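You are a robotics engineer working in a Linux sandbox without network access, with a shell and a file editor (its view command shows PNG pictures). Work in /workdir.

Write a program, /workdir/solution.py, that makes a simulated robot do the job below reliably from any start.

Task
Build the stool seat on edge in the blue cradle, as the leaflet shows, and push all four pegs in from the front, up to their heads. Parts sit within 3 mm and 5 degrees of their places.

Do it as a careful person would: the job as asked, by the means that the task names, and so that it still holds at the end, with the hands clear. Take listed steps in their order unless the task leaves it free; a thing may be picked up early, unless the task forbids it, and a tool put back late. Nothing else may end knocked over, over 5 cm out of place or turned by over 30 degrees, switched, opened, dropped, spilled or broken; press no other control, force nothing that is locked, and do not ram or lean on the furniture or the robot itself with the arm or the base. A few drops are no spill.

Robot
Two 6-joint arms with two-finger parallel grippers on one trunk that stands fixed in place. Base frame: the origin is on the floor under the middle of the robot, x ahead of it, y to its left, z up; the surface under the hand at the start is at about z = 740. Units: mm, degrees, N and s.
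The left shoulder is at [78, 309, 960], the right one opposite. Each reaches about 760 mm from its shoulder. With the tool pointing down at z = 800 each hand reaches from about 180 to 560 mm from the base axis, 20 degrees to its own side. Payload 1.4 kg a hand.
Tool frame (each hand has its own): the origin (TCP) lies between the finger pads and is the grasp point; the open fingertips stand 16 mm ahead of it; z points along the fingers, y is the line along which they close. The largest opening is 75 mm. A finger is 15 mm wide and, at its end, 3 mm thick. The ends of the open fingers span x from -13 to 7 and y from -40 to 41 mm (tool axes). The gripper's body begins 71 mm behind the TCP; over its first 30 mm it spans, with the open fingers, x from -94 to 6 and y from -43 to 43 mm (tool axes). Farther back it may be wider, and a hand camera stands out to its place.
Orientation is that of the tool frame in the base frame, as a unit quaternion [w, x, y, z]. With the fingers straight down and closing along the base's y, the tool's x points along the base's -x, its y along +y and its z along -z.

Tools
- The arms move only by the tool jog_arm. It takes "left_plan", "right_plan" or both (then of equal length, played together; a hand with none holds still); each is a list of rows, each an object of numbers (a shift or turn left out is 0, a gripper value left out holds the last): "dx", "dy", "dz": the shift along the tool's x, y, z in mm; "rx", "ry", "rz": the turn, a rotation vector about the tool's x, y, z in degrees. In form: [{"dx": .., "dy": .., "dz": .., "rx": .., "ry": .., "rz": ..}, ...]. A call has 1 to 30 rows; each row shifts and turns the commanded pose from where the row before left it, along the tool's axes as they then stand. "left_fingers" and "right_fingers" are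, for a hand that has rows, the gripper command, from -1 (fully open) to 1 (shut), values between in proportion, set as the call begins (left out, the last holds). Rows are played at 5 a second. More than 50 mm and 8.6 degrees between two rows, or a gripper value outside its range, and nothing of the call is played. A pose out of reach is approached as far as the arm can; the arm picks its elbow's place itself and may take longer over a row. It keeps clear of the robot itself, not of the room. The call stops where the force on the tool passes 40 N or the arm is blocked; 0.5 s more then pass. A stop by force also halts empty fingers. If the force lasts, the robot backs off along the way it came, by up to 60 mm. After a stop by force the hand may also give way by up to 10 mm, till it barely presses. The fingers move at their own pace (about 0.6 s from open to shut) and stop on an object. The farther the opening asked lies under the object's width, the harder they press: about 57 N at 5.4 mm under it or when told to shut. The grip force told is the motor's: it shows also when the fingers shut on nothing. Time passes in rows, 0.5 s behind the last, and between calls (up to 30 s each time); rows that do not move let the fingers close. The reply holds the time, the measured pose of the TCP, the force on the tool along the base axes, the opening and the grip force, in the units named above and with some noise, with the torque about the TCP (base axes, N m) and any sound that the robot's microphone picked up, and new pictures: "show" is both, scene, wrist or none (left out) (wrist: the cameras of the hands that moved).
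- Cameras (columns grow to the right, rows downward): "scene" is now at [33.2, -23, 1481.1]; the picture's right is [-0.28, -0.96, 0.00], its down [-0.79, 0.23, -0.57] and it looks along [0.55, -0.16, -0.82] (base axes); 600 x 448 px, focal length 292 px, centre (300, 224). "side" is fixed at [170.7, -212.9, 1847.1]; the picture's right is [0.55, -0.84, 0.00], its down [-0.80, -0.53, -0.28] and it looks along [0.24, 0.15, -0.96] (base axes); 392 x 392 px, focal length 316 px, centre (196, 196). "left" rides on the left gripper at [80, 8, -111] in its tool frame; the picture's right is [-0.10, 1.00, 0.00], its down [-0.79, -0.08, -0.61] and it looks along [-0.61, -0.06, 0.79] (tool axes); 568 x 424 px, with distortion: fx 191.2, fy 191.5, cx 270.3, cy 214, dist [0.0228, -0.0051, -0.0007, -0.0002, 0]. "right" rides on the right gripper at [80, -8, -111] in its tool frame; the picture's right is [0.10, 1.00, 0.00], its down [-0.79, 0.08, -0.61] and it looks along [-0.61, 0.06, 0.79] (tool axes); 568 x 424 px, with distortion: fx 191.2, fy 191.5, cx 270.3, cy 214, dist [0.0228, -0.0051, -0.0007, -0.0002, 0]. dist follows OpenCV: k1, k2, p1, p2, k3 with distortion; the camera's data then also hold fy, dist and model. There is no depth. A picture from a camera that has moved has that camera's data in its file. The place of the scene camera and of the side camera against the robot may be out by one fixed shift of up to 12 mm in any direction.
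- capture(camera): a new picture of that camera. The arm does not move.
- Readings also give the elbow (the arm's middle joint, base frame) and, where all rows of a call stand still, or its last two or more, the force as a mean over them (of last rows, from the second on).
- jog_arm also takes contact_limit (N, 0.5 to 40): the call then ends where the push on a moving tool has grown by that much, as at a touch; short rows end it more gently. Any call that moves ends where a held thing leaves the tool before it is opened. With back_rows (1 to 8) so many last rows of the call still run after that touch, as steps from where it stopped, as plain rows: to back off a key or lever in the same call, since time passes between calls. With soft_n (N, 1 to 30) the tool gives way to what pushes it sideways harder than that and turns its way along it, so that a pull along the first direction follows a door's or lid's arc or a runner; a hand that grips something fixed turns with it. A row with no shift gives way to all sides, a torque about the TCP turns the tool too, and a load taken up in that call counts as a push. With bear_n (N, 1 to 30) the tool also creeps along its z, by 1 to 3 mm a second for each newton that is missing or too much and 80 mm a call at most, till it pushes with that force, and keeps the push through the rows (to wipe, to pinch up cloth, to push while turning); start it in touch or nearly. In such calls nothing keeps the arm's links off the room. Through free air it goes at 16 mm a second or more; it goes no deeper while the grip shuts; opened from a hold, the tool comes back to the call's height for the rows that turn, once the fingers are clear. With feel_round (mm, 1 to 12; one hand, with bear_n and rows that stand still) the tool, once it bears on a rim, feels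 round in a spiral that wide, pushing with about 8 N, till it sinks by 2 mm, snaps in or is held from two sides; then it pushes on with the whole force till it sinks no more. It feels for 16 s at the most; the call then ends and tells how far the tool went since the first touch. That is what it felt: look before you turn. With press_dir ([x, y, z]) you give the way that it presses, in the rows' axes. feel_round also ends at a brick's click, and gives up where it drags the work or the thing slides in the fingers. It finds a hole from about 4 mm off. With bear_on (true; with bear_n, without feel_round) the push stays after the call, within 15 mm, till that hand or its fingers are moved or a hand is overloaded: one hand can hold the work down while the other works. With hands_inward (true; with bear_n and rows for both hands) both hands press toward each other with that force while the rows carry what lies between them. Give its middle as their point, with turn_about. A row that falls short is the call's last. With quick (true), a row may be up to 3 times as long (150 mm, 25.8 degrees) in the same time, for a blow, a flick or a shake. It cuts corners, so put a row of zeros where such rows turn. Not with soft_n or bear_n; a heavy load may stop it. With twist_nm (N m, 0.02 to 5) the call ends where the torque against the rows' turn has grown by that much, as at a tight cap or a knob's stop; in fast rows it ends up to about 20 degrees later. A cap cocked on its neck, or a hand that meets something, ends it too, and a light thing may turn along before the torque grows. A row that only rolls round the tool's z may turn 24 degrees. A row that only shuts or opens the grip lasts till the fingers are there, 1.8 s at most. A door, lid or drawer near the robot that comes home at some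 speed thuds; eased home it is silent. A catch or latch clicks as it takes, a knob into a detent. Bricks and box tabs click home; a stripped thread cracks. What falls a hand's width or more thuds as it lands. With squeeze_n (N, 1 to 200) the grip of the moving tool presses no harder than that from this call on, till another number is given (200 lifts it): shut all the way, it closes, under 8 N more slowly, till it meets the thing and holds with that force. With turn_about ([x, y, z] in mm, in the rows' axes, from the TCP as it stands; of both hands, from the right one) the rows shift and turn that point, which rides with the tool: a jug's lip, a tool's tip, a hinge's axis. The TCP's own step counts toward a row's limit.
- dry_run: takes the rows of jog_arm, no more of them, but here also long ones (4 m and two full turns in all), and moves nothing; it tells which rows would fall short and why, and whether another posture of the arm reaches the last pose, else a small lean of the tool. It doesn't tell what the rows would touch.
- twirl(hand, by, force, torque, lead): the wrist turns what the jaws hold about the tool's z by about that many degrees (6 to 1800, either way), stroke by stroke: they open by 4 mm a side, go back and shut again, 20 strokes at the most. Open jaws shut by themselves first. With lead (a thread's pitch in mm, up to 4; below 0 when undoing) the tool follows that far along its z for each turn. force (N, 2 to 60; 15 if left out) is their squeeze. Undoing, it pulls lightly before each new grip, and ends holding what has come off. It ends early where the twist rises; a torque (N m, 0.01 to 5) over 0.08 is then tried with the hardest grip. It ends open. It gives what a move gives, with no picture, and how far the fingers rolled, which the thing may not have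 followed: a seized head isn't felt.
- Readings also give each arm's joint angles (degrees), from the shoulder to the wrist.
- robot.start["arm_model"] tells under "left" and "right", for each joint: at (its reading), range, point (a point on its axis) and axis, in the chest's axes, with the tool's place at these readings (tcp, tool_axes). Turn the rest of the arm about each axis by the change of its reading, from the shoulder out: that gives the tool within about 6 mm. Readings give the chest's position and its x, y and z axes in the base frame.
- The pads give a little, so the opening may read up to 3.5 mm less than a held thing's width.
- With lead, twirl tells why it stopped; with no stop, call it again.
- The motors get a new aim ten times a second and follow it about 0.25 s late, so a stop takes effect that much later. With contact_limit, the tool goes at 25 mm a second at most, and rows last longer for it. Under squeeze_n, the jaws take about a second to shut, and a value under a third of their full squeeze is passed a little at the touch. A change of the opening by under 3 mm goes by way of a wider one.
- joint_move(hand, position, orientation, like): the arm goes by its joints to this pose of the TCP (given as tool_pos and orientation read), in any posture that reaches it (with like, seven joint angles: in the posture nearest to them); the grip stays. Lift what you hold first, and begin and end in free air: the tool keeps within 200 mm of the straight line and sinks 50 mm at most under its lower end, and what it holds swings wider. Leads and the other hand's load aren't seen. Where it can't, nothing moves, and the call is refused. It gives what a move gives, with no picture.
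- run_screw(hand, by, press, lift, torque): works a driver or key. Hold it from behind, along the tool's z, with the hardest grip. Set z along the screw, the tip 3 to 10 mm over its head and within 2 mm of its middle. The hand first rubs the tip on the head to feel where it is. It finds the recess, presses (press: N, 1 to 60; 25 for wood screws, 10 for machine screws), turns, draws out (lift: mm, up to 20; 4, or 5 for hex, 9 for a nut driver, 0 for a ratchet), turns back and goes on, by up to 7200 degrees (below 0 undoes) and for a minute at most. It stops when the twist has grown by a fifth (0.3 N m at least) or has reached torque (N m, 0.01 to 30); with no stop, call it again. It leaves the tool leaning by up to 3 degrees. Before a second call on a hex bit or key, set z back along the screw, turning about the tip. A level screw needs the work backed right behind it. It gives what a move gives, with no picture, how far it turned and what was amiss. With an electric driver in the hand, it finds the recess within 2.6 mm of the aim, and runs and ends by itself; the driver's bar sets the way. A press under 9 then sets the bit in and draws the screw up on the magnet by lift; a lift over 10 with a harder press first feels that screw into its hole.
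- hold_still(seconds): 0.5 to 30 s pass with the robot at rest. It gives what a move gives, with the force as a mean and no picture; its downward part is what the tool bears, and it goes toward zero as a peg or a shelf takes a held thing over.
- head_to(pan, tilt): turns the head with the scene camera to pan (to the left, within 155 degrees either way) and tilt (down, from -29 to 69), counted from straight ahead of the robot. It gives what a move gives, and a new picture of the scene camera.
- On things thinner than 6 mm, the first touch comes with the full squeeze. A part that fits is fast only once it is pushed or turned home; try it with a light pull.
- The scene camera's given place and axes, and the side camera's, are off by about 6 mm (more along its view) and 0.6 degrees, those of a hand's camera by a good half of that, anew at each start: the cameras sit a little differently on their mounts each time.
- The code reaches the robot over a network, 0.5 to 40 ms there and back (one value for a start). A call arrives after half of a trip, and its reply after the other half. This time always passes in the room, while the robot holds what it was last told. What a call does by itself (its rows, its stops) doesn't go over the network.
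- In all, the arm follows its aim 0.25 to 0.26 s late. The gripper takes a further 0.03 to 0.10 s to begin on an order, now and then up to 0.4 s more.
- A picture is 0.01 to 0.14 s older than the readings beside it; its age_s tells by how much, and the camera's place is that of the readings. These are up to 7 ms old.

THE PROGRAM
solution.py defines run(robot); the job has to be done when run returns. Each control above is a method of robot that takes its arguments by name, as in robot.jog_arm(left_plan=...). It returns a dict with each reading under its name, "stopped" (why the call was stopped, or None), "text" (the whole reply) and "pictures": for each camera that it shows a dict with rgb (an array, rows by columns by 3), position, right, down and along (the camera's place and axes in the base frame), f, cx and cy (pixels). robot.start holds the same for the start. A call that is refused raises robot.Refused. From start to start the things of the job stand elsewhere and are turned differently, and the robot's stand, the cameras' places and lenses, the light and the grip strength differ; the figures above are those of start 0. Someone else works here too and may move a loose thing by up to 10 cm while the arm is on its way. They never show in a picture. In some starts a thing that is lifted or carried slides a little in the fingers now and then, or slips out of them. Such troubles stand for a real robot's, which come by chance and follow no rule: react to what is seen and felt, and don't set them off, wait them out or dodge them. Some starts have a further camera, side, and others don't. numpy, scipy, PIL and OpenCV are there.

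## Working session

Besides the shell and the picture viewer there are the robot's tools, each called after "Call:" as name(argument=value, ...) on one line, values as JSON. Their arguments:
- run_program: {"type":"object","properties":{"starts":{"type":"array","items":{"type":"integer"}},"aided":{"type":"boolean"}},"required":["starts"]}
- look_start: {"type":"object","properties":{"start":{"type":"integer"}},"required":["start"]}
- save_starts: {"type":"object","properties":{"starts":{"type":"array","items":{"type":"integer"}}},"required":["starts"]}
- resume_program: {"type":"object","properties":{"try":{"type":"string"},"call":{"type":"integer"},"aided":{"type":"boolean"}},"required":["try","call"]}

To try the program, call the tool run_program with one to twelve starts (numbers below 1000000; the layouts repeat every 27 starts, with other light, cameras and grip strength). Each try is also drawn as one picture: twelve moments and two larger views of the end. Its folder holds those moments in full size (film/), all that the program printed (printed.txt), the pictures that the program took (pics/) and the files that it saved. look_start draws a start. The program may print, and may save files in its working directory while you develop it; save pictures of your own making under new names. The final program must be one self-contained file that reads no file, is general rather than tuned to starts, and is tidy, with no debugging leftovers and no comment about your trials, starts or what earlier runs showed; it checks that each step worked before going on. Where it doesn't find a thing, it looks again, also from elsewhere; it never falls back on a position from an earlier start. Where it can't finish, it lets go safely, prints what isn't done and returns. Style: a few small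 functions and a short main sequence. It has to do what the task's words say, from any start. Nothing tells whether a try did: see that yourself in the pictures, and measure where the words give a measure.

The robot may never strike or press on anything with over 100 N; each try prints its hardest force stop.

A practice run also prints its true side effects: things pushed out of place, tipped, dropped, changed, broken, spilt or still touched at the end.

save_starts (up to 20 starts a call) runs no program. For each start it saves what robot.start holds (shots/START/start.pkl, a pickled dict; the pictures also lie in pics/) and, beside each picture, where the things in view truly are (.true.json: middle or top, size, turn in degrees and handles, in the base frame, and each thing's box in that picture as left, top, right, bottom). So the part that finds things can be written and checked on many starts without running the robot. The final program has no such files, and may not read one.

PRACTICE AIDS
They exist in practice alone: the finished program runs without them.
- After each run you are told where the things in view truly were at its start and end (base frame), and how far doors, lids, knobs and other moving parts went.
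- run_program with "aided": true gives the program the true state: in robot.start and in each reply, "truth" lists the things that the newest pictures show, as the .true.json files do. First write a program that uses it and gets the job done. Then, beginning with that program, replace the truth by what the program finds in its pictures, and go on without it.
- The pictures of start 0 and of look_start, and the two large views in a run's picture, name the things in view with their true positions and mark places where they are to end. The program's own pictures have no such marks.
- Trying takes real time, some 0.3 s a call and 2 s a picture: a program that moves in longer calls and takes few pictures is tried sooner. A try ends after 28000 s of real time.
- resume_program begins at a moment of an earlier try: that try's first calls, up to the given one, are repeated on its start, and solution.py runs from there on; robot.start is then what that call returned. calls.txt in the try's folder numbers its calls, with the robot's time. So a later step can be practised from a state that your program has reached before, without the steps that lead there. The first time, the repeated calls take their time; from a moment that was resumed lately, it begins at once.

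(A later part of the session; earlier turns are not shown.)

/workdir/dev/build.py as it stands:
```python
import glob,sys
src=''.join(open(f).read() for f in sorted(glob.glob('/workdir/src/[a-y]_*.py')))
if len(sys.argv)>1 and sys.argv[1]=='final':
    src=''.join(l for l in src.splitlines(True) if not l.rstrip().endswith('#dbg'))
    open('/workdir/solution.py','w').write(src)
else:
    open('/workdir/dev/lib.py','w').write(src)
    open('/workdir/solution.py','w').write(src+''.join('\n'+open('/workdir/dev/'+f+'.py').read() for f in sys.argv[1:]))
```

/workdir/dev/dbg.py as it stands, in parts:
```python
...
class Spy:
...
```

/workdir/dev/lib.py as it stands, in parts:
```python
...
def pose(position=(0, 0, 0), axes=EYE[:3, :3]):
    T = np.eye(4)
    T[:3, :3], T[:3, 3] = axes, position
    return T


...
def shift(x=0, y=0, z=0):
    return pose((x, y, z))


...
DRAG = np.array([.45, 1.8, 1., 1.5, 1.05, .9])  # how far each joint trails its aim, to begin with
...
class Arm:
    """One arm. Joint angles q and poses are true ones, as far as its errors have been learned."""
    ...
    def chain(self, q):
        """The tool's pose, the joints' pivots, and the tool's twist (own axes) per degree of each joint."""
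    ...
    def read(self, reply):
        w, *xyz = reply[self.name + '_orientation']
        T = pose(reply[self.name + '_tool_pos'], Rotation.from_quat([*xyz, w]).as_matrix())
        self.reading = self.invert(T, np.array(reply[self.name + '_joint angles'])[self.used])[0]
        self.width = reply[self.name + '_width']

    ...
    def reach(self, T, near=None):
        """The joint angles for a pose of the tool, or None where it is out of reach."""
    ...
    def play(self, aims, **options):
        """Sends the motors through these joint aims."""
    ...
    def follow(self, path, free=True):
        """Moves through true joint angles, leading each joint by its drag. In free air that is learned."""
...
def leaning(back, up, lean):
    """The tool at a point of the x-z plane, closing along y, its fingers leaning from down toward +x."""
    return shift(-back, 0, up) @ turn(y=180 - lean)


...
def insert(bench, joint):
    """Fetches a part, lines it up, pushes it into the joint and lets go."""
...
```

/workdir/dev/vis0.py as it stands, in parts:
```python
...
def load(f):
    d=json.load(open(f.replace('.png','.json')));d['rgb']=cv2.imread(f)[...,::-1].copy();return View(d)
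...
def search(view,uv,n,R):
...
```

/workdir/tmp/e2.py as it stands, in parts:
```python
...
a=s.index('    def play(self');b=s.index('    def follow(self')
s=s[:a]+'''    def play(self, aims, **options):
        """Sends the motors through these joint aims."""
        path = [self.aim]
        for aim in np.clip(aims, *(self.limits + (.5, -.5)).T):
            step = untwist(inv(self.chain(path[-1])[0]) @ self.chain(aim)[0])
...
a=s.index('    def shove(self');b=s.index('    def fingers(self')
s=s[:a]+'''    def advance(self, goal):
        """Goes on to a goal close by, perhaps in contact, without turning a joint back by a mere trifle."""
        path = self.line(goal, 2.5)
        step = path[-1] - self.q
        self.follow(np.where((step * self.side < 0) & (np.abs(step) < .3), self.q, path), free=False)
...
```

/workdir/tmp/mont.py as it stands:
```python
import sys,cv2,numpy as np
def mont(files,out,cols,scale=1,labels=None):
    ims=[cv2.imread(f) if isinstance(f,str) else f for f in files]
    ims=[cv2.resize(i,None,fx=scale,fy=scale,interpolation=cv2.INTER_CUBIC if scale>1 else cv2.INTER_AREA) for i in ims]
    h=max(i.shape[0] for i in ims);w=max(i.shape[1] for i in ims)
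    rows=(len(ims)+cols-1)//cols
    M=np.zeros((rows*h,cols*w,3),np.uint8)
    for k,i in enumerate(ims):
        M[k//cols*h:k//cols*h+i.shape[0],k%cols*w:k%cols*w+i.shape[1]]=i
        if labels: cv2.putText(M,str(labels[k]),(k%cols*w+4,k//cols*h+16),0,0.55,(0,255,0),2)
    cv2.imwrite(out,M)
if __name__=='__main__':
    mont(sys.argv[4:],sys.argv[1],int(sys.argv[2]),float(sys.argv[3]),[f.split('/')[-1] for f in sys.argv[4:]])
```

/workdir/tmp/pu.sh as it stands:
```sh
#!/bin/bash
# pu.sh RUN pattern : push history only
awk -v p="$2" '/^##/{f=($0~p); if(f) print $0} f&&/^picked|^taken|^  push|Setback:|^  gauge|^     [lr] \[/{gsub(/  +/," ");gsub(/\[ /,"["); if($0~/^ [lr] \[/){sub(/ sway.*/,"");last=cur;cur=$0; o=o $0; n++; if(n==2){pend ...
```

```bash
cd /workdir; python3 - <<'E'
import pickle,numpy as np,re
np.set_printoptions(suppress=True,precision=2,linewidth=220)
o=pickle.load(open('runs/036_start0/ramp.pkl','rb'))
K=np.array([40,40,40,5,5,5])
for x in o:
    R=x['T'][:3,:3];J=x['J']
    f=np.array(eval(re.search(r'right_mean force: (.*)',x['text'])[1]))
    lead=x['aim']-x['q']
    W=np.linalg.solve(np.vstack([np.degrees(J[:3])/1000,J[3:]]).T,-np.radians(lead)*K)
    print(x['tag'],x['raw'],lead[x['tag'][0]].round(2),f,R@W[:3],x['p'])
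E
```

```text
(1, 0) [ 19.5   8.8 140.9 -34.1 107.7   8.1] -0.49 [ 2.2   0.72 -3.  ] [ 0.84  0.52 -1.29] [478.8, -199.2, 899.2]
(1, 1) [ 19.5   8.8 140.9 -34.1 107.7   8.1] -0.31 [ 2.1   0.71 -2.84] [ 0.44  0.42 -0.8 ] [478.6, -199.2, 899.7]
(1, 2) [ 19.5   8.7 140.9 -34.1 107.7   8.1] -0.26 [ 1.12  0.39 -2.07] [ 0.46  0.61 -0.56] [478.7, -199.2, 899.9]
(1, 3) [ 19.5   8.7 140.8 -34.1 107.7   8.1] -0.21 [ 1.13  0.24 -1.98] [ 0.34  0.45 -0.56] [479.1, -199.0, 900.4]
(1, 4) [ 19.5   8.7 140.8 -34.1 107.7   8.1] -0.14 [ 1.04  0.3  -1.87] [ 0.29  0.43 -0.33] [479.2, -199.0, 900.6]
(1, 5) [ 19.4   8.7 140.8 -34.1 107.7   8.1] -0.07 [ 1.06  0.36 -1.2 ] [ 0.2   0.27 -0.14] [479.3, -199.4, 900.7]
(1, 6) [ 19.4   8.6 140.8 -34.1 107.7   8.1] -0.0 [ 0.87  0.48 -1.15] [0.16 0.25 0.1 ] [479.4, -199.4, 900.9]
(1, 7) [ 19.4   8.6 140.8 -34.1 107.7   8.1] 0.08 [ 0.96  0.46 -1.01] [0.09 0.17 0.34] [479.5, -199.5, 901.1]
(1, 8) [ 19.5   8.6 140.8 -34.1 107.7   8.1] 0.14 [ 1.01  0.29 -0.62] [-0.14  0.32  0.48] [479.3, -199.1, 901.1]
(1, 9) [ 19.5   8.6 140.8 -34.1 107.7   8.1] 0.19 [ 1.    0.25 -0.7 ] [-0.25  0.28  0.59] [479.3, -199.1, 901.1]
(1, 10) [ 19.5   8.6 140.8 -34.1 107.7   8.1] 0.27 [ 0.91  0.33 -0.59] [-0.42  0.09  0.78] [479.3, -199.2, 901.2]
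(1, 11) [ 19.4   8.6 140.8 -34.1 107.7   8.1] 0.33 [ 0.22  0.07 -0.6 ] [-0.57 -0.06  0.9 ] [479.3, -199.4, 901.2]
(1, 12) [ 19.4   8.6 140.8 -34.1 107.7   8.1] 0.38 [ 0.37  0.17 -0.61] [-0.59 -0.08  1.07] [479.4, -199.4, 901.3]
(1, 13) [ 19.5   8.6 140.8 -34.1 107.7   8.1] 0.42 [0.07 0.06 0.04] [-0.77 -0.07  1.14] [479.3, -199.3, 901.2]
(1, 14) [ 19.5   8.6 140.8 -34.1 107.7   8.1] 0.47 [ 0.06  0.   -0.09] [-0.88 -0.11  1.25] [479.3, -199.3, 901.2]
(1, 15) [ 19.5   8.6 140.8 -34.1 107.7   8.1] 0.52 [ 0.05 -0.04  0.01] [-0.99 -0.15  1.37] [479.3, -199.3, 901.2]
(1, 16) [ 19.5   8.6 140.9 -34.1 107.7   8.1] 0.56 [-0.13 -0.05  0.64] [-1.14 -0.05  1.45] [479.2, -199.2, 901.1]
(1, 17) [ 19.5   8.6 140.9 -34.1 107.7   8.1] 0.59 [-0.2  -0.02  0.69] [-1.24 -0.09  1.5 ] [479.2, -199.2, 901.0]
(1, 18) [ 19.5   8.6 140.9 -34.1 107.7   8.1] 0.64 [-0.16 -0.05  0.6 ] [-1.43 -0.14  1.57] [479.1, -199.2, 900.9]
(1, 19) [ 19.4   8.6 140.9 -34.1 107.7   8.1] 0.65 [-0.21  0.15  1.32] [-1.54 -0.34  1.5 ] [479.1, -199.5, 900.6]
(1, 20) [ 19.5   8.6 140.8 -34.1 107.7   8.1] 0.69 [-1.67 -0.76 -0.26] [-1.52 -0.28  1.65] [479.2, -199.2, 900.7]
(1, 21) [ 19.5   8.7 140.8 -34.1 107.7   8.1] 0.74 [-1.51 -0.54 -0.13] [-1.44 -0.22  1.86] [479.4, -199.1, 900.9]
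(1, 22) [ 19.5   8.7 140.8 -34.  107.7   8.1] 0.79 [-1.34 -0.55 -0.2 ] [-1.47 -0.24  2.02] [479.5, -199.1, 901.0]
(1, 23) [ 19.5   8.7 140.7 -34.  107.7   8.1] 0.83 [-1.34 -0.41 -0.07] [-1.48 -0.21  2.19] [479.6, -199.0, 901.1]
(2, 0) [ 19.5   8.6 140.6 -34.  107.7   8.1] -0.48 [-1.35 -0.68 -3.1 ] [-1.25 -0.46 -0.59] [480.4, -198.3, 902.2]
(2, 1) [ 19.5   8.6 140.5 -34.  107.7   8.1] -0.32 [-0.85 -0.56 -2.78] [-1.02 -0.2  -0.21] [480.8, -198.6, 903.1]
(2, 2) [ 19.5   8.6 140.4 -34.  107.7   8.1] -0.33 [-0.14 -0.15 -2.54] [-1.03 -0.43 -0.27] [481.1, -198.5, 903.6]
(2, 3) [ 19.5   8.5 140.4 -34.  107.7   8.1] -0.16 [-0.02 -0.15 -1.8 ] [-0.69 -0.09  0.01] [481.3, -198.2, 904.0]
(2, 4) [ 19.5   8.5 140.3 -33.9 107.7   8.1] -0.09 [ 0.09 -0.13 -1.72] [-0.45  0.07 -0.03] [481.6, -198.0, 904.3]
(2, 5) [ 19.5   8.5 140.3 -33.9 107.7   8.1] 0.03 [ 0.06 -0.03 -1.56] [-0.16  0.15  0.19] [481.8, -198.0, 904.6]
(2, 6) [ 19.5   8.5 140.3 -33.9 107.7   8.1] 0.09 [ 0.78  0.19 -0.95] [-0.05  0.2   0.31] [481.8, -198.0, 904.7]
(2, 7) [ 19.5   8.5 140.3 -33.9 107.7   8.1] 0.13 [ 0.62  0.28 -0.38] [0.07 0.19 0.37] [481.8, -198.1, 904.7]
(2, 8) [ 19.5   8.5 140.3 -33.9 107.7   8.1] 0.16 [ 0.64  0.21 -0.33] [0.1  0.23 0.44] [481.7, -198.1, 904.7]
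(2, 9) [ 19.5   8.5 140.3 -33.9 107.7   8.1] 0.19 [ 0.34  0.08 -0.79] [0.15 0.04 0.54] [481.7, -198.0, 904.8]
(2, 10) [ 19.6   8.4 140.3 -33.9 107.7   8.1] 0.24 [ 1.11  0.22 -0.87] [0.1  0.21 0.76] [481.5, -197.7, 905.0]
(2, 11) [ 19.6   8.4 140.3 -33.9 107.7   8.1] 0.26 [ 1.15  0.16 -0.78] [0.13 0.24 0.83] [481.4, -197.7, 905.0]
(2, 12) [ 19.5   8.4 140.4 -33.9 107.7   8.1] 0.28 [ 1.49  0.5  -0.36] [0.13 0.44 0.8 ] [481.2, -197.9, 904.8]
(2, 13) [ 19.5   8.4 140.4 -33.9 107.7   8.1] 0.29 [ 1.33  0.47 -0.27] [0.16 0.41 0.81] [481.1, -198.0, 904.7]
(2, 14) [ 19.5   8.4 140.4 -33.9 107.7   8.1] 0.33 [1.38 0.53 0.57] [0.36 0.49 0.8 ] [480.9, -198.0, 904.2]
(2, 15) [ 19.5   8.4 140.5 -33.9 107.7   8.1] 0.27 [1.17 0.41 0.41] [0.2  0.35 0.7 ] [480.6, -198.1, 903.9]
(2, 16) [ 19.5   8.4 140.5 -34.  107.7   8.1] 0.27 [1.15 0.36 0.54] [0.18 0.45 0.67] [480.4, -198.1, 903.7]
(2, 17) [ 19.4   8.4 140.5 -33.9 107.6   8.1] 0.46 [ 0.63  0.34 -0.75] [0.78 0.25 1.07] [480.7, -198.8, 903.7]
(2, 18) [ 19.4   8.4 140.5 -33.9 107.6   8.1] 0.51 [ 0.53  0.39 -0.7 ] [0.91 0.3  1.12] [480.7, -198.8, 903.7]
(2, 19) [ 19.4   8.4 140.5 -33.9 107.6   8.2] 0.53 [ 0.47  0.27 -0.77] [0.92 0.28 1.2 ] [480.6, -198.9, 903.7]
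(2, 20) [ 19.5   8.4 140.5 -33.8 107.7   8.1] 0.58 [ 0.57  0.1  -0.79] [0.99 0.63 1.2 ] [480.4, -198.3, 903.6]
(2, 21) [ 19.5   8.4 140.6 -33.8 107.7   8.1] 0.58 [ 0.63  0.12 -0.68] [1.   0.52 1.2 ] [480.3, -198.4, 903.5]
(2, 22) [ 19.5   8.4 140.6 -33.8 107.7   8.1] 0.64 [ 0.56  0.05 -0.61] [1.09 0.76 1.28] [480.2, -198.4, 903.5]
(2, 23) [ 19.5   8.3 140.6 -33.8 107.7   8.1] 0.69 [ 1.33  0.33 -0.63] [1.1  0.75 1.55] [479.9, -198.5, 903.4]
```

```bash
cd /workdir; grep -l "^jm" runs/*/printed.txt; grep -hE "^(jm|then|lifted)" runs/*/printed.txt | head -20; grep -n joint_move -r runs/026*/calls.txt | head -5
cat > dev/x10.py <<'E'
def run(robot):
    robot=Spy(robot);a=Arm(robot,'right');out=[]
    def go(T): a.follow(np.linspace(a.q,a.reach(T),8)[1:])
    def jm(aim):
        T=a.chain(aim)[0];x=Rotation.from_matrix(T[:3,:3]).as_quat()
        r=robot.joint_move(hand=a.name,position=T[:3,3].tolist(),orientation=np.roll(x,1).tolist(),like=np.insert(aim,2,0).tolist())
        a.read(r);a.aim=aim.copy();return r
    def rec(tag): out.append(dict(tag=tag,aim=a.aim.copy(),q=a.reading.copy(),raw=np.array(robot.last['right_joint angles'])[a.used],p=robot.last['right_tool_pos'],o=robot.last['right_orientation'],f=robot.last['right_ft_force'],m=robot.last['right_torque'],t=robot.last['t'],text=robot.last['text'],J=a.chain(a.reading)[2],T=a.chain(a.reading)[0]))
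    go(pose((400,-200,1000))@leaning(0,0,40))
    T=pose((480,-200,900))@leaning(0,0,66)
    go(shift(z=60)@T);go(T)
    c=a.reading.copy();d=np.eye(6)[1]
    for k in range(12):
        t=robot.last['t'];r=jm(c+d*(-.6+.1*k))
        if not k: print(r['text'])
        a.play([a.aim]*20);rec((1,k));print(round(r['t']-t,1),end=' ')
    for j in range(6):
        for s in (1,-1):
            d=np.eye(6)[j]*s
            jm(a.aim+d*2.4*DRAG[j]);rec(('r',j,s,-1))
            for k in range(12):
                jm(a.aim+d*.1);rec(('r',j,s,k))
    pickle.dump(out,open('ramp.pkl','wb'))
E
python3 dev/build.py dbg x10
```

```text
(no output)
```

Call:
run_program(starts=[0])

```text
start 0: the program ran to its end; ended at 184 s after 183 calls; force stops 0; side effects: none; picture: runs/037_start0/film.png
truly, at the start (base frame, mm): seat slat middle [456.0, 206.0, 859.0], turned -95.0 degrees; seat slat middle [535.0, 198.0, 859.0], turned -95.0 degrees; seat slat middle [615.0, 191.0, 859.0], turned -95.0 degrees; mortised rail middle [489.0, -402.0, 764.0], turned 7.0 degrees; square peg middle [476.0, 93.0, 756.0], turned -95.0 degrees; square peg middle [431.0, -338.0, 756.0], turned -83.0 degrees; mortised rail middle [477.0, -496.0, 764.0], turned 17.0 degrees; square peg middle [575.0, 84.0, 756.0], turned -95.0 degrees; square peg middle [531.0, -327.0, 756.0], turned -83.0 degrees; seat cradle middle [507.0, -120.0, 770.0], turned -90.0 degrees; parts board middle [488.0, -397.0, 744.0], turned -83.0 degrees; parts board middle [531.0, 153.0, 759.0], turned -95.0 degrees
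truly, at the end (base frame, mm): seat slat middle [456.0, 206.0, 859.0], turned -95.0 degrees; seat slat middle [535.0, 198.0, 859.0], turned -95.0 degrees; seat slat middle [615.0, 191.0, 859.0], turned -95.0 degrees; mortised rail middle [489.0, -402.0, 764.0], turned 7.0 degrees; square peg middle [476.0, 93.0, 756.0], turned -95.0 degrees; square peg middle [431.0, -338.0, 756.0], turned -83.0 degrees; mortised rail middle [477.0, -496.0, 764.0], turned 17.0 degrees; square peg middle [575.0, 84.0, 756.0], turned -95.0 degrees; square peg middle [531.0, -327.0, 756.0], turned -83.0 degrees; seat cradle middle [507.0, -120.0, 770.0], turned -90.0 degrees; parts board middle [488.0, -397.0, 744.0], turned -83.0 degrees; seat leaflet middle [800.0, -94.0, 873.0], turned -90.0 degrees; parts board middle [531.0, 153.0, 759.0], turned -95.0 degrees
t: 8.6
left_tool_pos: [287.4, 431.0, 995.6]
left_orientation: [-0.001, -0.005, 1.0, 0.001]
left_ft_force: [-0.6, 0.5, -0.1]
left_torque: [0.01, -0.01, 0.02]
left_width: 75.1
left_gripper_force: 0.0
left_joint angles: [-25.8, 6.5, 0.0, 94.2, 79.4, 90.1, -25.2]
left_elbow: [105.5, 320.7, 1223.3]
right_tool_pos: [479.5, -198.4, 900.0]
right_orientation: [0.542, -0.002, 0.84, 0.002]
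right_ft_force: [2.0, 0.6, -1.3]
right_torque: [0.01, 0.01, -0.04]
right_width: 75.1
right_gripper_force: 0.0
right_joint angles: [19.5, 8.8, 0.0, 140.6, -33.8, 107.5, 8.1]
right_elbow: [116.7, -279.7, 1220.3]
chest position: [0.2, 0.0, 960.0]
chest axes: [[1.0, 0.0, 0.0], [0.0, 1.0, 0.0], [0.0, 0.0, 1.0]]
head pan, tilt: [-16.2, 54.9]
0.7 0.8 0.7 0.8 0.7 0.8 0.7 0.7 0.7 0.7 0.7 0.8
```

```bash
cd /workdir; python3 - <<'E'
import pickle,numpy as np,re
np.set_printoptions(suppress=True,precision=2,linewidth=220)
o=pickle.load(open('runs/037_start0/ramp.pkl','rb'))
K=np.array([40,40,40,5,5,5])
for x in o[:12]:
    R=x['T'][:3,:3];J=x['J']
    f=np.array(eval(re.search(r'right_mean force: (.*)',x['text'])[1]))
    lead=x['aim']-x['q']
    W=np.linalg.solve(np.vstack([np.degrees(J[:3])/1000,J[3:]]).T,-np.radians(lead)*K)
    print(x['tag'],x['raw'],lead[x['tag'][0]].round(2),f,R@W[:3],x['p'])
for i in range(12,len(o),13):
    S=o[i:i+13];n,j,s,_=S[0]['tag']
    q=np.array([x['raw'] for x in S]);a=np.array([x['aim'] for x in S])
    print(n,'J',j+1,s,'lead0 %.2f'%((a-q)[0,j]*s),np.diff(q[:,j])*s,'oth',np.abs(np.delete(q-q[0],j,1)).max(0),S[2]['t']-S[1]['t'])
E
```

```text
(1, 0) [ 19.4   8.7 140.6 -33.8 107.4   8.1] -0.5 [ 1.25  0.84 -1.15] [ 1.16  0.43 -1.1 ] [479.5, -198.6, 900.2]
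(1, 1) [ 19.5   8.7 140.6 -33.8 107.5   8.2] -0.38 [ 1.37  0.61 -0.68] [ 0.97  0.46 -0.77] [479.5, -197.9, 900.4]
(1, 2) [ 19.4   8.7 140.7 -33.8 107.4   8.2] -0.31 [0.83 0.64 0.07] [ 0.85  0.42 -0.59] [479.6, -198.4, 900.3]
(1, 3) [ 19.5   8.7 140.6 -33.8 107.5   8.2] -0.16 [ 0.51  0.18 -1.4 ] [ 0.47  0.14 -0.29] [479.5, -198.2, 900.4]
(1, 4) [ 19.5   8.7 140.6 -33.8 107.5   8.2] -0.05 [ 0.35  0.04 -0.75] [0.27 0.18 0.01] [479.5, -198.0, 900.5]
(1, 5) [ 19.5   8.7 140.6 -33.8 107.5   8.2] 0.04 [ 0.05 -0.15 -0.13] [0.09 0.22 0.24] [479.5, -197.8, 900.5]
(1, 6) [ 19.5   8.7 140.6 -33.8 107.5   8.2] 0.11 [-0.2   0.07  0.67] [-0.17  0.19  0.36] [479.4, -197.7, 900.3]
(1, 7) [ 19.5   8.7 140.7 -33.8 107.5   8.2] 0.22 [-0.1  -0.14  0.65] [-0.39 -0.15  0.59] [479.5, -198.2, 900.3]
(1, 8) [ 19.5   8.7 140.7 -33.8 107.5   8.2] 0.26 [-0.29 -0.06  1.47] [-0.63  0.12  0.66] [479.3, -197.9, 900.0]
(1, 9) [ 19.4   8.8 140.7 -33.8 107.4   8.2] 0.39 [-0.81  0.    0.79] [-0.95 -0.35  0.9 ] [479.2, -198.8, 899.7]
(1, 10) [ 19.4   8.8 140.7 -33.8 107.4   8.2] 0.47 [-0.73  0.07  0.72] [-1.17 -0.47  1.07] [479.2, -198.9, 899.6]
(1, 11) [ 19.4   8.8 140.7 -33.8 107.4   8.2] 0.54 [-1.51 -0.07  1.68] [-1.37 -0.6   1.18] [479.2, -199.0, 899.4]
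r J 1 1 lead0 0.45 [0.2 0.  0.1 0.1 0.1 0.1 0.1 0.  0.2 0.2 0.  0.2] oth [0.1 0.1 0.  0.1 0. ] 0.7999999999999972
r J 1 -1 lead0 0.33 [ 0.1 -0.   0.2 -0.   0.1  0.3 -0.  -0.   0.1  0.1  0.2 -0. ] oth [0.  0.  0.  0.1 0.1] 0.7000000000000028
r J 2 1 lead0 0.85 [0.  0.  0.  0.2 0.  0.2 0.  0.  0.2 0.  0.2 0.2] oth [0.1 0.  0.  0.1 0. ] 0.7000000000000028
r J 2 -1 lead0 1.67 [ 0.3 -0.  -0.   0.2 -0.   0.2  0.1 -0.   0.3  0.1 -0.  -0. ] oth [0.1 0.  0.1 0.1 0.1] 0.7000000000000028
r J 3 1 lead0 0.76 [0.1 0.1 0.  0.  0.2 0.1 0.3 0.  0.  0.2 0.  0.2] oth [0.  0.1 0.1 0.1 0. ] 0.7999999999999972
r J 3 -1 lead0 1.24 [ 0.2  0.2 -0.   0.1  0.2 -0.  -0.   0.3 -0.   0.1 -0.   0.3] oth [0.  0.1 0.  0.  0.1] 0.7000000000000028
r J 4 1 lead0 1.86 [0.3 0.  0.2 0.  0.  0.7 0.1 0.  0.  0.  0.  0. ] oth [0.  0.  0.2 0.  0.1] 0.6999999999999886
r J 4 -1 lead0 1.84 [ 0.3  0.2 -0.  -0.  -0.  -0.   0.3  0.3 -0.   0.2  0.1 -0. ] oth [0.1 0.  0.2 0.1 0.1] 0.6999999999999886
r J 5 1 lead0 1.45 [0.2 0.  0.7 0.2 0.  0.  0.  0.  0.  0.  0.8 0. ] oth [0.1 0.1 0.1 0.3 0.1] 0.700000000000017
r J 5 -1 lead0 1.27 [ 0.2  0.2 -0.  -0.   0.4 -0.  -0.   0.4  0.2 -0.  -0.1 -0. ] oth [0.1 0.1 0.1 0.1 0.1] 0.700000000000017
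r J 6 1 lead0 1.22 [0.3 0.  0.5 0.  0.  0.  0.2 0.  0.  0.2 0.2 0. ] oth [0.1 0.1 0.1 0.  0.2] 0.799999999999983
r J 6 -1 lead0 0.94 [ 0.1 -0.  -0.   0.3  0.1 -0.   0.2  0.1 -0.  -0.   0.3 -0. ] oth [0.1 0.  0.1 0.1 0. ] 0.799999999999983
```

```bash
cd /workdir; python3 - <<'E'
import glob,re,collections
st=collections.defaultdict(list)
for f in sorted(glob.glob('runs/03[012]*/fits.txt')+glob.glob('runs/029*/fits.txt')):
    cur=None;obs=0;att=0;inpush=False;L=open(f).read().splitlines()
    def flush():
        if cur and att: st[cur].append((f.split('/')[1][-2:],att,obs))
    for l in L:
        if l.startswith('## '):
            flush();cur=re.sub(r' (None|[\d.-]+)$','',l[3:]);att=obs=0;inpush=False;n=0
        elif re.match(r'     [lr] \[',l): n+=1
        elif re.match(r'     [lr] e=',l):
            obs+=1;n=0
            inpush=inpush and lastpush
            lastpush=False
        elif l.startswith('  push'):
            if not inpush: att+=1
            inpush=lastpush=True
    flush()
for k,v in st.items(): print(k,' '.join(f'{s}:{a}' for s,a,o in v))
E
bash tmp/pu.sh 032_start55 "left peg of the bottom" 200 | head -70
```

```text
bottom rail t1:1 15:1 t6:1 t9:1 54:1 55:1 56:1 58:1 59:1 61:1 62:1 63:1
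left slat t1:1 15:1 t6:1 t9:1 54:1 55:1 56:4 56:2 58:1 59:1 61:1 62:1 63:1
middle slat t1:1 15:1 t6:1 t9:1 54:4 54:1 55:1 56:1 58:2 59:1 61:2 62:3 63:1
right slat t1:1 15:2 t6:1 t9:1 54:4 54:1 55:1 56:1 58:1 59:4 59:4 59:4 59:1 61:4 61:1 62:4 62:3 63:1
top rail t1:1 15:2 t6:2 t9:1 54:2 55:1 56:1 61:1 62:1 63:1
left peg of the top rail 15:1 t6:1 t9:1 54:1 55:1 56:1 61:2 62:1 63:1
right peg of the top rail 15:1 t6:1 54:1 55:1 56:4 61:1 62:1 63:2
left peg of the bottom rail 15:1 t6:1 54:1 55:4 55:4 55:4 55:4 55:2 56:1 61:4 61:2 62:1 63:1
right peg of the bottom rail 15:1 t6:1 54:1 55:4 56:1 62:1 63:1 63:1
## left peg of the bottom rail None
picked [-0.6 -0. -0.4 -0.9 0.9 -0.1]
    l [-43.5 -2.6 -0.8 -0.6 2.1 0.7] [43.5 2.3] r [-39.9 -2.9 -1.1 -0.6 1.7 0.8] [39.9 2.6]
    l [-28.5 0.4 0.2 -0.2 -0.6 0.2] [28.5 0.5] r [-28.5 0.4 0.3 -0.3 -0.3 -0.1] [28.5 0.4]
  P l [-24. -1.2 -2.1 -0.1 0.3 -0.1] [24. 2.2] r [-23.5 -1.3 -1.8 -0.1 0.3 -0.2] [23.5 1.9] push 23.5 0 rail[-1 -13 49]0 peg[-34 57 47]92
  P l [-23.4 -0.8 -1.9 0.7 1.4 -0.6] [23.4 2.4] r [-23. -0.9 -1.6 0.8 1.3 -0.7] [23. 2.2] push 23.0 1 rail[-1 -13 49]0 peg[-33 57 47]91
    l [-28.8 -0.1 -0. 0.2 -0.3 0.1] [28.8 0.1] r [-28.7 -0.1 -0. 0.2 0. -0.1] [28.7 0.1]
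  P l [-23.1 -0.6 -1.6 0.2 0.6 -0.3] [23.1 1.8] r [-23.1 -0.4 -1.1 0.2 0.5 -0.3] [23.1 1.3] push 23.1 0 rail[-1 -13 49]0 peg[-33 58 48]92
  P l [-23.5 -0.3 -1.9 0.7 1.5 -0.6] [23.5 2.4] r [-23.5 -0.3 -1.8 0.8 1.4 -0.7] [23.5 2.3] push 23.5 1 rail[-1 -13 49]0 peg[-33 58 47]91
    l [-28.6 0.8 -1.2 -0.2 -0.2 0.1] [28.6 1.1] r [-28.4 0.9 -0.9 -0.2 -0.1 -0. ] [28.4 0.9]
  P l [-23.5 -0.7 -1.5 0.2 0.8 -0.5] [23.5 1.8] r [-23.1 -0.7 -1.2 0.2 0.6 -0.5] [23.1 1.4] push 23.1 0 rail[-1 -13 49]0 peg[-33 58 48]92
  P l [-23.2 -1.4 -4.3 0.5 1.4 -1.1] [23.2 4.8] r [-23. -1.5 -4.3 0.5 1.4 -1.2] [23. 4.8] push 23.0 1 rail[-1 -13 49]0 peg[-33 57 45]91
    l [-28.9 0.1 1.7 0.2 -0.2 -0.1] [28.9 1.8] r [-27.7 -0.3 1.9 0.2 -0.5 -0.2] [27.7 2.1]
    l [-29.3 0.5 -0.9 -0.1 0.3 0.2] [29.3 1. ] r [-28.9 0.5 -0.6 -0.1 0.2 0. ] [28.9 0.7]
  P l [-22.9 0.7 -0.9 -0.1 0.5 -0. ] [22.9 1.1] r [-22.8 0.7 -1. -0. 0.5 -0. ] [22.8 1.2] push 22.8 0 rail[-1 -13 49]0 peg[-33 58 48]92
  P l [-22.9 0.7 -4.4 0.5 1.6 -0.4] [22.9 5. ] r [-22.7 0.8 -4.3 0.6 1.5 -0.4] [22.7 4.9] push 22.7 1 rail[-1 -13 49]0 peg[-33 58 45]90
<run_path>.Setback: the part did not go in
## left peg of the bottom rail None
    l [-40.6 0.7 0.6 -0.2 -0.4 0.3] [40.6 0.8] r [-41.1 0.9 0.9 -0.1 -0.8 0.3] [41.1 1.2]
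    l [-30. 0.4 1.2 -0. 0.3 -0. ] [30. 1.1] r [-29.4 0.2 0.9 -0. -0.1 -0.2] [29.4 1. ]
  P l [-22.9 -0. -1.3 -0.2 0.5 -0.1] [22.9 1.5] r [-23.1 0.1 -1.4 -0.1 0.5 -0.2] [23.1 1.6] push 23.1 0 rail[-1 -13 49]0 peg[-33 57 48]91
  P l [-22.7 -1. -5.5 0.5 2.1 -0.4] [22.7 6.3] r [-22.8 -0.8 -5. 0.6 1.9 -0.3] [22.8 5.8] push 22.8 1 rail[-1 -13 49]0 peg[-33 57 44]90
    l [-28.1 0.3 -0.5 0.1 0.5 0.1] [28.1 0.7] r [-28.5 0.6 0.2 0.1 0. 0.1] [28.5 0.6]
  P l [-24.2 0.8 -1.7 0.3 0.9 -0. ] [24.2 2.1] r [-23.4 0.6 -2. 0.3 0.7 -0.1] [23.4 2.3] push 23.4 0 rail[-1 -13 49]0 peg[-33 58 47]91
    l [-28.8 0.3 -0.4 -0.2 0.2 0. ] [28.8 0.4] r [-28.2 0.2 -0. -0.1 -0.4 -0.1] [28.2 0.1]
  P l [-22.9 0.3 -0.9 0.2 0.9 -0.4] [22.9 1.2] r [-23. 0.3 -0.9 0.3 0.5 -0.4] [23. 1.1] push 23.0 0 rail[-1 -13 49]0 peg[-33 57 48]91
  P l [-22.5 -0.2 -6.2 1. 2.2 -0.7] [22.5 7. ] r [-23. -0.1 -5.8 1.1 2. -0.9] [23. 6.6] push 23.0 1 rail[-1 -13 49]0 peg[-33 58 43]90
    l [-29.8 2.1 -0.3 -0.1 0.3 0.2] [29.8 2.2] r [-29.4 1.9 -0.3 -0. 0. 0. ] [29.4 2. ]
    l [-30.2 1.1 -1.6 0.1 0.3 0.1] [30.2 1.7] r [-29.9 1.1 -1.2 0.2 -0.2 0.1] [29.9 1.2]
  P l [-23.1 -0.2 -1. -0. 0.7 -0.3] [23.1 1.3] r [-23.3 -0.1 -0.9 0.1 0.4 -0.4] [23.3 1.1] push 23.3 0 rail[-1 -13 49]0 peg[-33 56 48]91
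  P l [-23.6 -1.2 -4.9 0.6 2. -0.8] [23.6 5.7] r [-23.5 -1.2 -5. 0.7 1.8 -0.9] [23.5 5.7] push 23.5 1 rail[-1 -13 49]0 peg[-33 56 44]90
<run_path>.Setback: the part did not go in
## left peg of the bottom rail None
    l [-39.9 -0.7 0.7 -0.2 -0.2 0.4] [39.9 0.8] r [-39.4 -0.7 0.7 -0.1 -0.3 0.5] [39.4 0.8]
    l [-29.3 0.4 -0.6 0.1 0.1 -0.2] [29.3 0.6] r [-29. 0.5 -0.3 0.1 -0.1 0. ] [29. 0.5]
  P l [-22.6 -0. -1.2 0.2 0.9 -0.1] [22.6 1.6] r [-22.9 0.3 -0.9 0.4 0.5 -0. ] [22.9 1.1] push 22.9 0 rail[-1 -13 49]0 peg[-33 56 48]91
  P l [-23.4 -1.5 -5.3 0.5 1.6 -1. ] [23.4 5.9] r [-23.3 -1.6 -5.5 0.4 1.5 -0.9] [23.3 6.1] push 23.3 1 rail[-1 -13 49]0 peg[-33 55 44]90
    l [-28.9 0.9 -0.4 -0.1 0.2 0.1] [28.9 0.9] r [-28.4 0.8 -0.2 -0.1 -0.2 0.3] [28.4 1. ]
  P l [-22.7 0.1 -1.3 -0. 0.9 -0.5] [22.7 1.7] r [-22.7 0.3 -1.2 0.1 0.5 -0.2] [22.7 1.4] push 22.7 0 rail[-1 -13 49]0 peg[-33 56 48]91
  P l [-22.8 -0.4 -5.2 0.9 2.1 -0.9] [22.8 6.1] r [-23.2 -0.1 -5.3 0.8 2.2 -0.9] [23.3 6.1] push 23.3 1 rail[-1 -13 49]0 peg[-33 57 44]89
    l [-29.1 0.5 0.2 0.2 -0. -0.2] [29.1 0.4] r [-28.5 0.3 0.3 0.2 -0.2 -0.1] [28.5 0.4]
  P l [-22.9 0.2 -1.2 0. 0.8 -0.7] [22.9 1.5] r [-22.8 0.3 -1.1 0.2 0.5 -0.5] [22.8 1.3] push 22.8 0 rail[-1 -13 49]0 peg[-33 56 48]91
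  P l [-23.1 -0.2 -4.5 0.9 1.6 -0.9] [23.1 5.2] r [-23.5 0. -4.8 0.9 1.8 -0.9] [23.6 5.5] push 23.6 1 rail[-1 -13 49]0 peg[-33 56 45]90
    l [-28.4 -0. 0.6 0.3 0.5 -0.3] [28.4 0.4] r [-28.1 0. 0.9 0.3 0.1 -0.2] [28.1 0.9]
  P l [-22.4 -1.8 -1.7 0.4 1. -0.5] [22.4 2.1] r [-23. -1.2 -1.1 0.5 0.6 -0.1] [23. 1.3] push 23.0 0 rail[-1 -13 49]0 peg[-33 56 48]91
  P l [-24.4 -0.7 -4.8 0.5 1.6 -1. ] [24.5 5.4] r [-23.8 -1.2 -5.2 0.5 1.6 -1. ] [23.8 5.9] push 23.8 1 rail[0 -13 49]0 peg[-33 55 44]90
<run_path>.Setback: the part did not go in
## left peg of the bottom rail None
    l [-40.2 -0.9 0.8 0.4 -0.3 -0.2] [40.2 0.9] r [-39.4 -0.9 0.8 0.4 -0.5 -0. ] [39.4 1. ]
    l [-30.8 1. -2.1 0.3 0.1 0.3] [30.8 2.1] r [-30.8 1.1 -1.9 0.3 0.3 0. ] [30.8 2. ]
    l [-30.6 1.2 -1.7 -0.1 0.1 -0.2] [30.6 1.7] r [-30.3 1.1 -1.8 -0.1 0.3 -0.3] [30.3 1.9]
    l [-30.6 -0.3 0.7 0.2 -0.1 -0. ] [30.6 0.8] r [-30.3 -0.5 0.4 0.2 -0.1 -0.2] [30.3 0.6]
  P l [-22.9 0.2 -0.6 0.6 0.2 -0.3] [22.9 0.7] r [-22.9 0.1 -1.1 0.7 0.3 -0.4] [22.9 1.2] push 22.9 0 rail[0 -13 49]0 peg[-33 57 49]92
  P l [-22.7 0.3 -5. 0.7 1.9 -1.1] [22.7 5.8] r [-22.8 0.4 -4.9 0.8 1.7 -1.1] [22.8 5.6] push 22.8 1 rail[0 -13 49]0 peg[-33 57 44]90
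    l [-28.5 0.5 0.8 0.2 0.3 0.2] [28.5 0.7] r [-27.9 0.2 0.3 0.2 0.2 0.1] [27.9 0.3]
  P l [-22.2 0.5 -1.8 0.2 0.7 -0.2] [22.2 2.1] r [-22.8 0.7 -2. 0.2 0.9 -0.2] [22.8 2.4] push 22.8 0 rail[0 -13 49]0 peg[-33 57 48]91
    l [-28.9 0.5 0.3 -0.1 -0.2 -0.1] [28.9 0.5] r [-28.5 0.4 0.1 -0. -0.3 -0.1] [28.5 0.4]
  P l [-22.4 0.4 -0.3 0.1 0.1 -0.2] [22.4 0.4] r [-22.9 0.4 -1. 0.1 0.1 -0.3] [22.9 1. ] push 22.9 0 rail[0 -13 49]0 peg[-33 57 48]92
  P l [-22.6 -0. -4.9 0.6 1.4 -0.7] [22.6 5.5] r [-22.8 0.2 -4.7 0.6 1.3 -0.8] [22.8 5.2] push 22.8 1 rail[0 -13 49]0 peg[-33 57 44]90
    l [-28.4 0.2 -0. 0.3 -0.2 0.2] [28.4 0.3] r [-28.7 0.4 0.2 0.4 -0.5 0.2] [28.7 0.5]
  P l [-22.3 -0.2 -1.1 0.2 0.5 -0.3] [22.3 1.2] r [-23. 0.1 -0.9 0.3 0.4 -0.3] [23. 1.1] push 23.0 0 rail[0 -13 49]0 peg[-33 58 48]91
  P l [-23.9 -0.1 -5.4 0.8 1.9 -0.5] [23.9 6.2] r [-23.3 -0.3 -5.4 0.8 1.6 -0.6] [23.3 6.1] push 23.3 1 rail[0 -13 49]0 peg[-33 57 43]90
<run_path>.Setback: the part did not go in
## left peg of the bottom rail None
    l [-38.5 -2.4 4.2 -0.4 -0.8 0.5] [38.5 4.5] r [-37.4 -2.7 4.1 -0.4 -1.1 0.4] [37.4 4.6]
    l [-30.7 0.7 -2.5 0.4 0.5 0.1] [30.7 2.7] r [-31.2 1. -2.1 0.4 0.6 0. ] [31.3 2.3]
    l [-30.7 0.9 -1.1 0. -0. 0. ] [30.7 1.1] r [-30.3 0.8 -1.2 0.1 -0.3 -0. ] [30.3 1. ]
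  P l [-22.7 0.6 -0.2 0.4 -2.9 0.1] [22.7 0.9] r [-23.1 0.7 -0.1 0.5 -2.7 -0.1] [23.2 0.9] push 23.2 0 rail[0 -13 49]0 peg[-33 57 49]91
  P l [-22.6 -0.6 -3.6 1. 2.4 -0.5] [22.6 4.5] r [-23.3 -0.3 -3.7 0.9 2.9 -0.7] [23.4 4.9] push 23.4 1 rail[0 -13 49]0 peg[-33 58 45]87
    l [-28.4 1.3 -0.7 0.3 -0.3 0.2] [28.4 1.4] r [-28.4 1.3 -0.6 0.3 -0.4 0.1] [28.4 1.4]
```

```bash
cd /workdir; grep -n "^## left peg of the bottom" runs/032_start55/fits.txt; awk '/^## left peg of the bottom/{f++} f==2' runs/032_start55/fits.txt | grep -E "^[0-9]+ |push" | head -60 | cut -c1-120; ls runs/032_start55
```

```text
949:## left peg of the bottom rail None
1179:## left peg of the bottom rail None
1360:## left peg of the bottom rail None
1543:## left peg of the bottom rail None
1737:## left peg of the bottom rail None
1877:## left peg of the bottom rail 8.36554093392455
168 fixed q0.68 w696 [-0.3 -0.6 -0.3 -0.  -0.1 -0. ]
168 near q0.79 w109 [-0.7 -0.2 -0.2  0.1  0.3  0.1]
169 fixed q0.62 w966 [ 0.7  0.8 -1.9 -0.2  0.   0.3]
169 near q0.79 w155 [ 0.8  0.2  0.7  0.1 -0.2 -0.5]
168 held q0.84 w31 [ 0.1 -0.  -0.1 -0.   0.2 -0. ]
169 held q0.67 w23 [ 0.2  0.1 -0.5 -0.1 -0.4  0. ]
170 fixed q0.66 w721 [ 0.6  0.2 -0.  -0.1  0.2  0.2]
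170 near q0.80 w119 [-0.8 -0.3 -0.   0.   0.2  0.1]
171 fixed q0.54 w962 [-0.  -0.1  0.   0.   0.   0. ]
171 near q0.82 w171 [ 0.5  0.5  1.5  0.3 -0.1 -0.4]
170 held q0.84 w32 [ 0.  -0.1 -0.1 -0.1  0.3 -0.1]
171 held q0.68 w27 [ 0.  -0.1  0.6  0.1 -0.4  0.1]
172 fixed q0.67 w727 [ 0.5 -0.   0.1 -0.   0.1 -0. ]
172 near q0.81 w123 [-0.9 -0.2 -0.   0.1  0.3  0.1]
173 fixed q0.56 w953 [ 0. -0. -0.  0. -0.  0.]
173 near q0.80 w169 [ 0.7  0.7  1.6  0.3 -0.2 -0.5]
172 held q0.77 w31 [-0.1  0.1 -0.1  0.2  0.1 -0.2]
173 held q0.75 w25 [ 0.2  0.1 -0.1  0.1 -0.   0.1]
  push 23.1 0 rail[ -1 -13  49]0 peg[-33  57  48]91
174 fixed q0.65 w712 [-0.   0.3 -0.1 -0.1  0.1 -0. ]
174 near q0.80 w120 [-0.7  0.6 -0.4  0.1  0.3  0.1]
175 fixed q0.54 w945 [ 0. -0. -0. -0.  0.  0.]
175 near q0.79 w167 [ 0.7  0.9  1.7  0.4 -0.2 -0.5]
174 held q0.79 w32 [-0.2 -0.2 -0.2 -0.1  0.3 -0.2]
175 held q0.65 w27 [-0.2  0.1 -0.3 -0.1 -0.2 -0.1]
  push 22.8 1 rail[ -1 -13  49]0 peg[-33  57  44]90
176 fixed q0.66 w714 [ 0.6  0.5 -0.6 -0.   0.1  0.1]
176 near q0.84 w120 [-0.5  0.3 -0.5  0.   0.3  0.1]
177 fixed q0.56 w957 [ 0. -0. -0. -0.  0. -0.]
177 near q0.82 w168 [ 0.5  0.7  1.4  0.2 -0.2 -0.4]
176 held q0.80 w31 [ 0.3  0.   0.1  0.   0.3 -0. ]
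177 held q0.71 w27 [ 0.   0.2 -0.7 -0.  -0.5  0.1]
178 fixed q0.66 w717 [ 0.2 -0.1  0.3 -0.   0.  -0.1]
178 near q0.80 w121 [-0.9 -0.1  0.1  0.1  0.2  0.1]
179 fixed q0.56 w948 [ 0. -0. -0. -0.  0. -0.]
179 near q0.81 w167 [ 0.4  0.6  1.6  0.3 -0.1 -0.4]
178 held q0.82 w31 [ 0.3 -0.1  0.1 -0.   0.4 -0.1]
179 held q0.61 w26 [-0.2 -0.1  0.8  0.  -0.2  0.1]
  push 23.4 0 rail[ -1 -13  49]0 peg[-33  58  47]91
180 fixed q0.67 w716 [ 0.2 -0.2 -0.3  0.   0.   0.1]
180 near q0.82 w120 [-0.8 -0.  -0.1  0.1  0.3  0.1]
181 fixed q0.53 w958 [ 0. -0.  0.  0.  0. -0.]
181 near q0.83 w158 [ 0.6  0.5  1.6  0.4 -0.2 -0.4]
180 held q0.82 w31 [-0.1  0.  -0.1  0.1  0.2 -0. ]
181 held q0.69 w27 [-0.4 -0.1  0.3 -0.  -0.6  0.1]
182 fixed q0.65 w727 [ 0.2  0.3  0.1 -0.1  0.1 -0. ]
182 near q0.80 w124 [-0.9 -0.4 -0.   0.1  0.3  0.1]
183 fixed q0.56 w945 [ 0. -0. -0. -0. -0. -0.]
183 near q0.80 w161 [ 0.5  0.6  1.7  0.3 -0.2 -0.4]
182 held q0.78 w31 [ 0.1  0.   0.  -0.1  0.4 -0.1]
183 held q0.75 w26 [ 0.3  0.1  0.  -0.  -0.4  0.1]
  push 23.0 0 rail[ -1 -13  49]0 peg[-33  57  48]91
184 fixed q0.65 w709 [-0.2  0.2  0.  -0.1 -0.  -0.1]
184 near q0.78 w123 [-0.5  0.7 -0.5  0.2  0.2  0.1]
185 fixed q0.53 w943 [ 0. -0. -0. -0.  0.  0.]
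185 near q0.79 w166 [ 0.7  0.8  1.6  0.3 -0.2 -0.5]
184 held q0.80 w32 [-0.2 -0.2 -0.2 -0.2  0.3 -0. ]
185 held q0.69 w28 [ 0.1  0.2 -0.6  0.1 -0.2  0.2]
  push 23.0 1 rail[ -1 -13  49]0 peg[-33  58  43]90
186 fixed q0.67 w712 [ 0.2 -0.1 -0.1  0.   0.1  0.1]
calls.txt
film.png
fits.txt
joints.pkl
ov
printed.txt
snap_101.pkl
snap_137.pkl
snap_173.pkl
snap_200.pkl
snap_231.pkl
snap_245.pkl
snap_28.pkl
snap_280.pkl
snap_298.pkl
snap_357.pkl
snap_400.pkl
snap_444.pkl
snap_491.pkl
snap_526.pkl
snap_548.pkl
snap_60.pkl
snap_625.pkl
solution.py
```

```bash
cd /workdir; python3 tmp/mont.py tmp/m.png 2 .65 runs/032_start55/ov/{182,183}.jpg; python3 - <<'E'
import cv2
a=cv2.imread('/workdir/runs/032_start55/ov/182.jpg');print(a.shape)
E
```

```text
(1060, 1420, 3)
```

View /workdir/tmp/m.png

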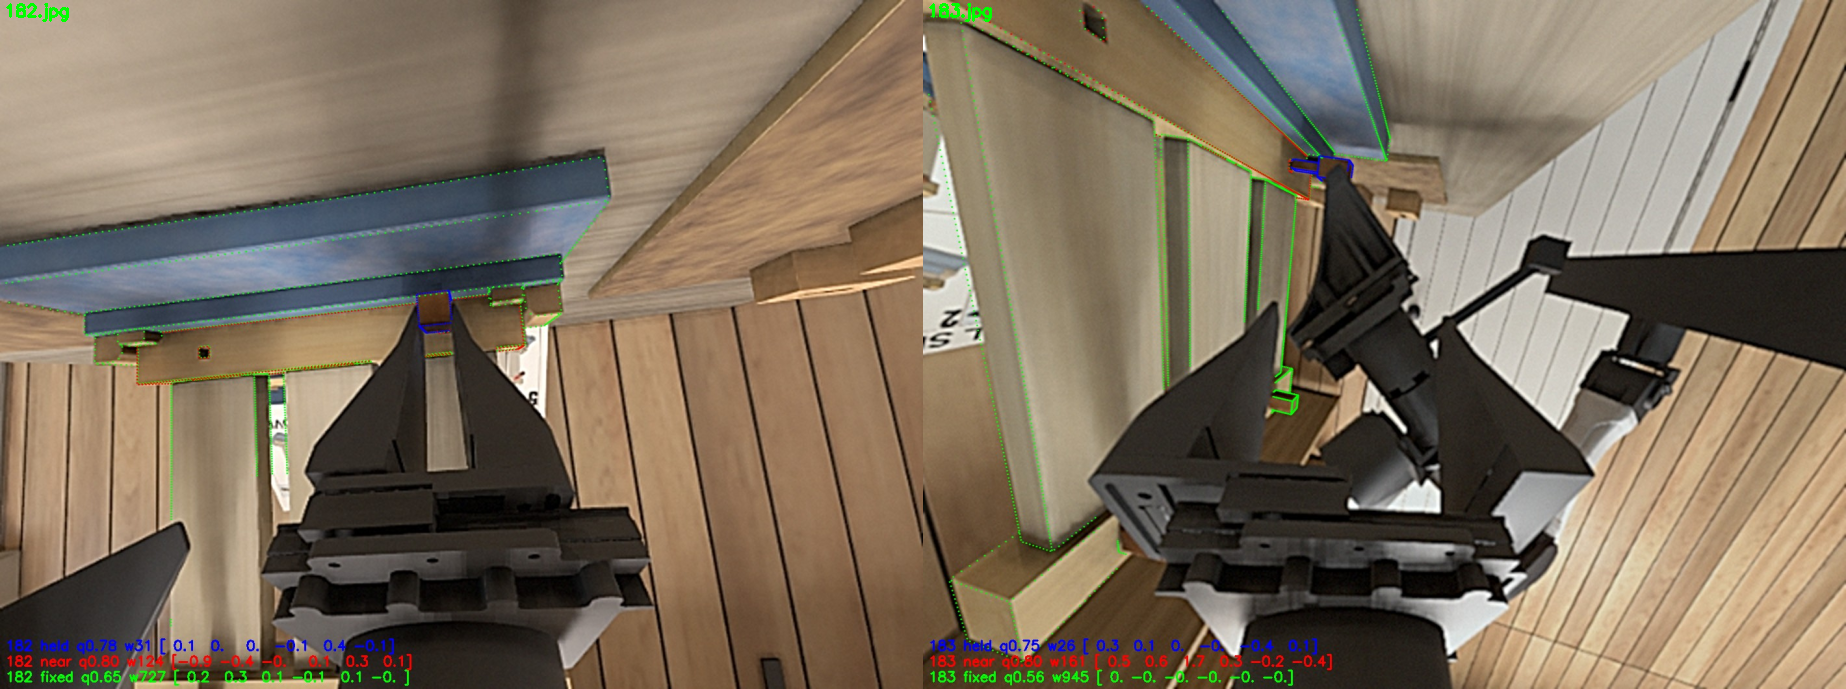

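```bash
cd /workdir; python3 - <<'E'
import cv2,numpy as np
r='/workdir/runs/032_start55/ov/'
A=[cv2.resize(cv2.imread(r+f'{n}.jpg')[420:600,580:880],None,fx=3,fy=3,interpolation=cv2.INTER_CUBIC) for n in (180,182)]
B=[cv2.resize(cv2.imread(r+f'{n}.jpg')[210:300,520:670],None,fx=6,fy=6,interpolation=cv2.INTER_CUBIC) for n in (181,183)]
C=[cv2.resize(cv2.imread(r+f'{n}.jpg')[210:300,520:670],None,fx=6,fy=6,interpolation=cv2.INTER_CUBIC) for n in (169,185)]
cv2.imwrite('/workdir/tmp/m.png',np.vstack([np.hstack(A),np.hstack(B),np.hstack(C)]))
E
```

```text
(no output)
```

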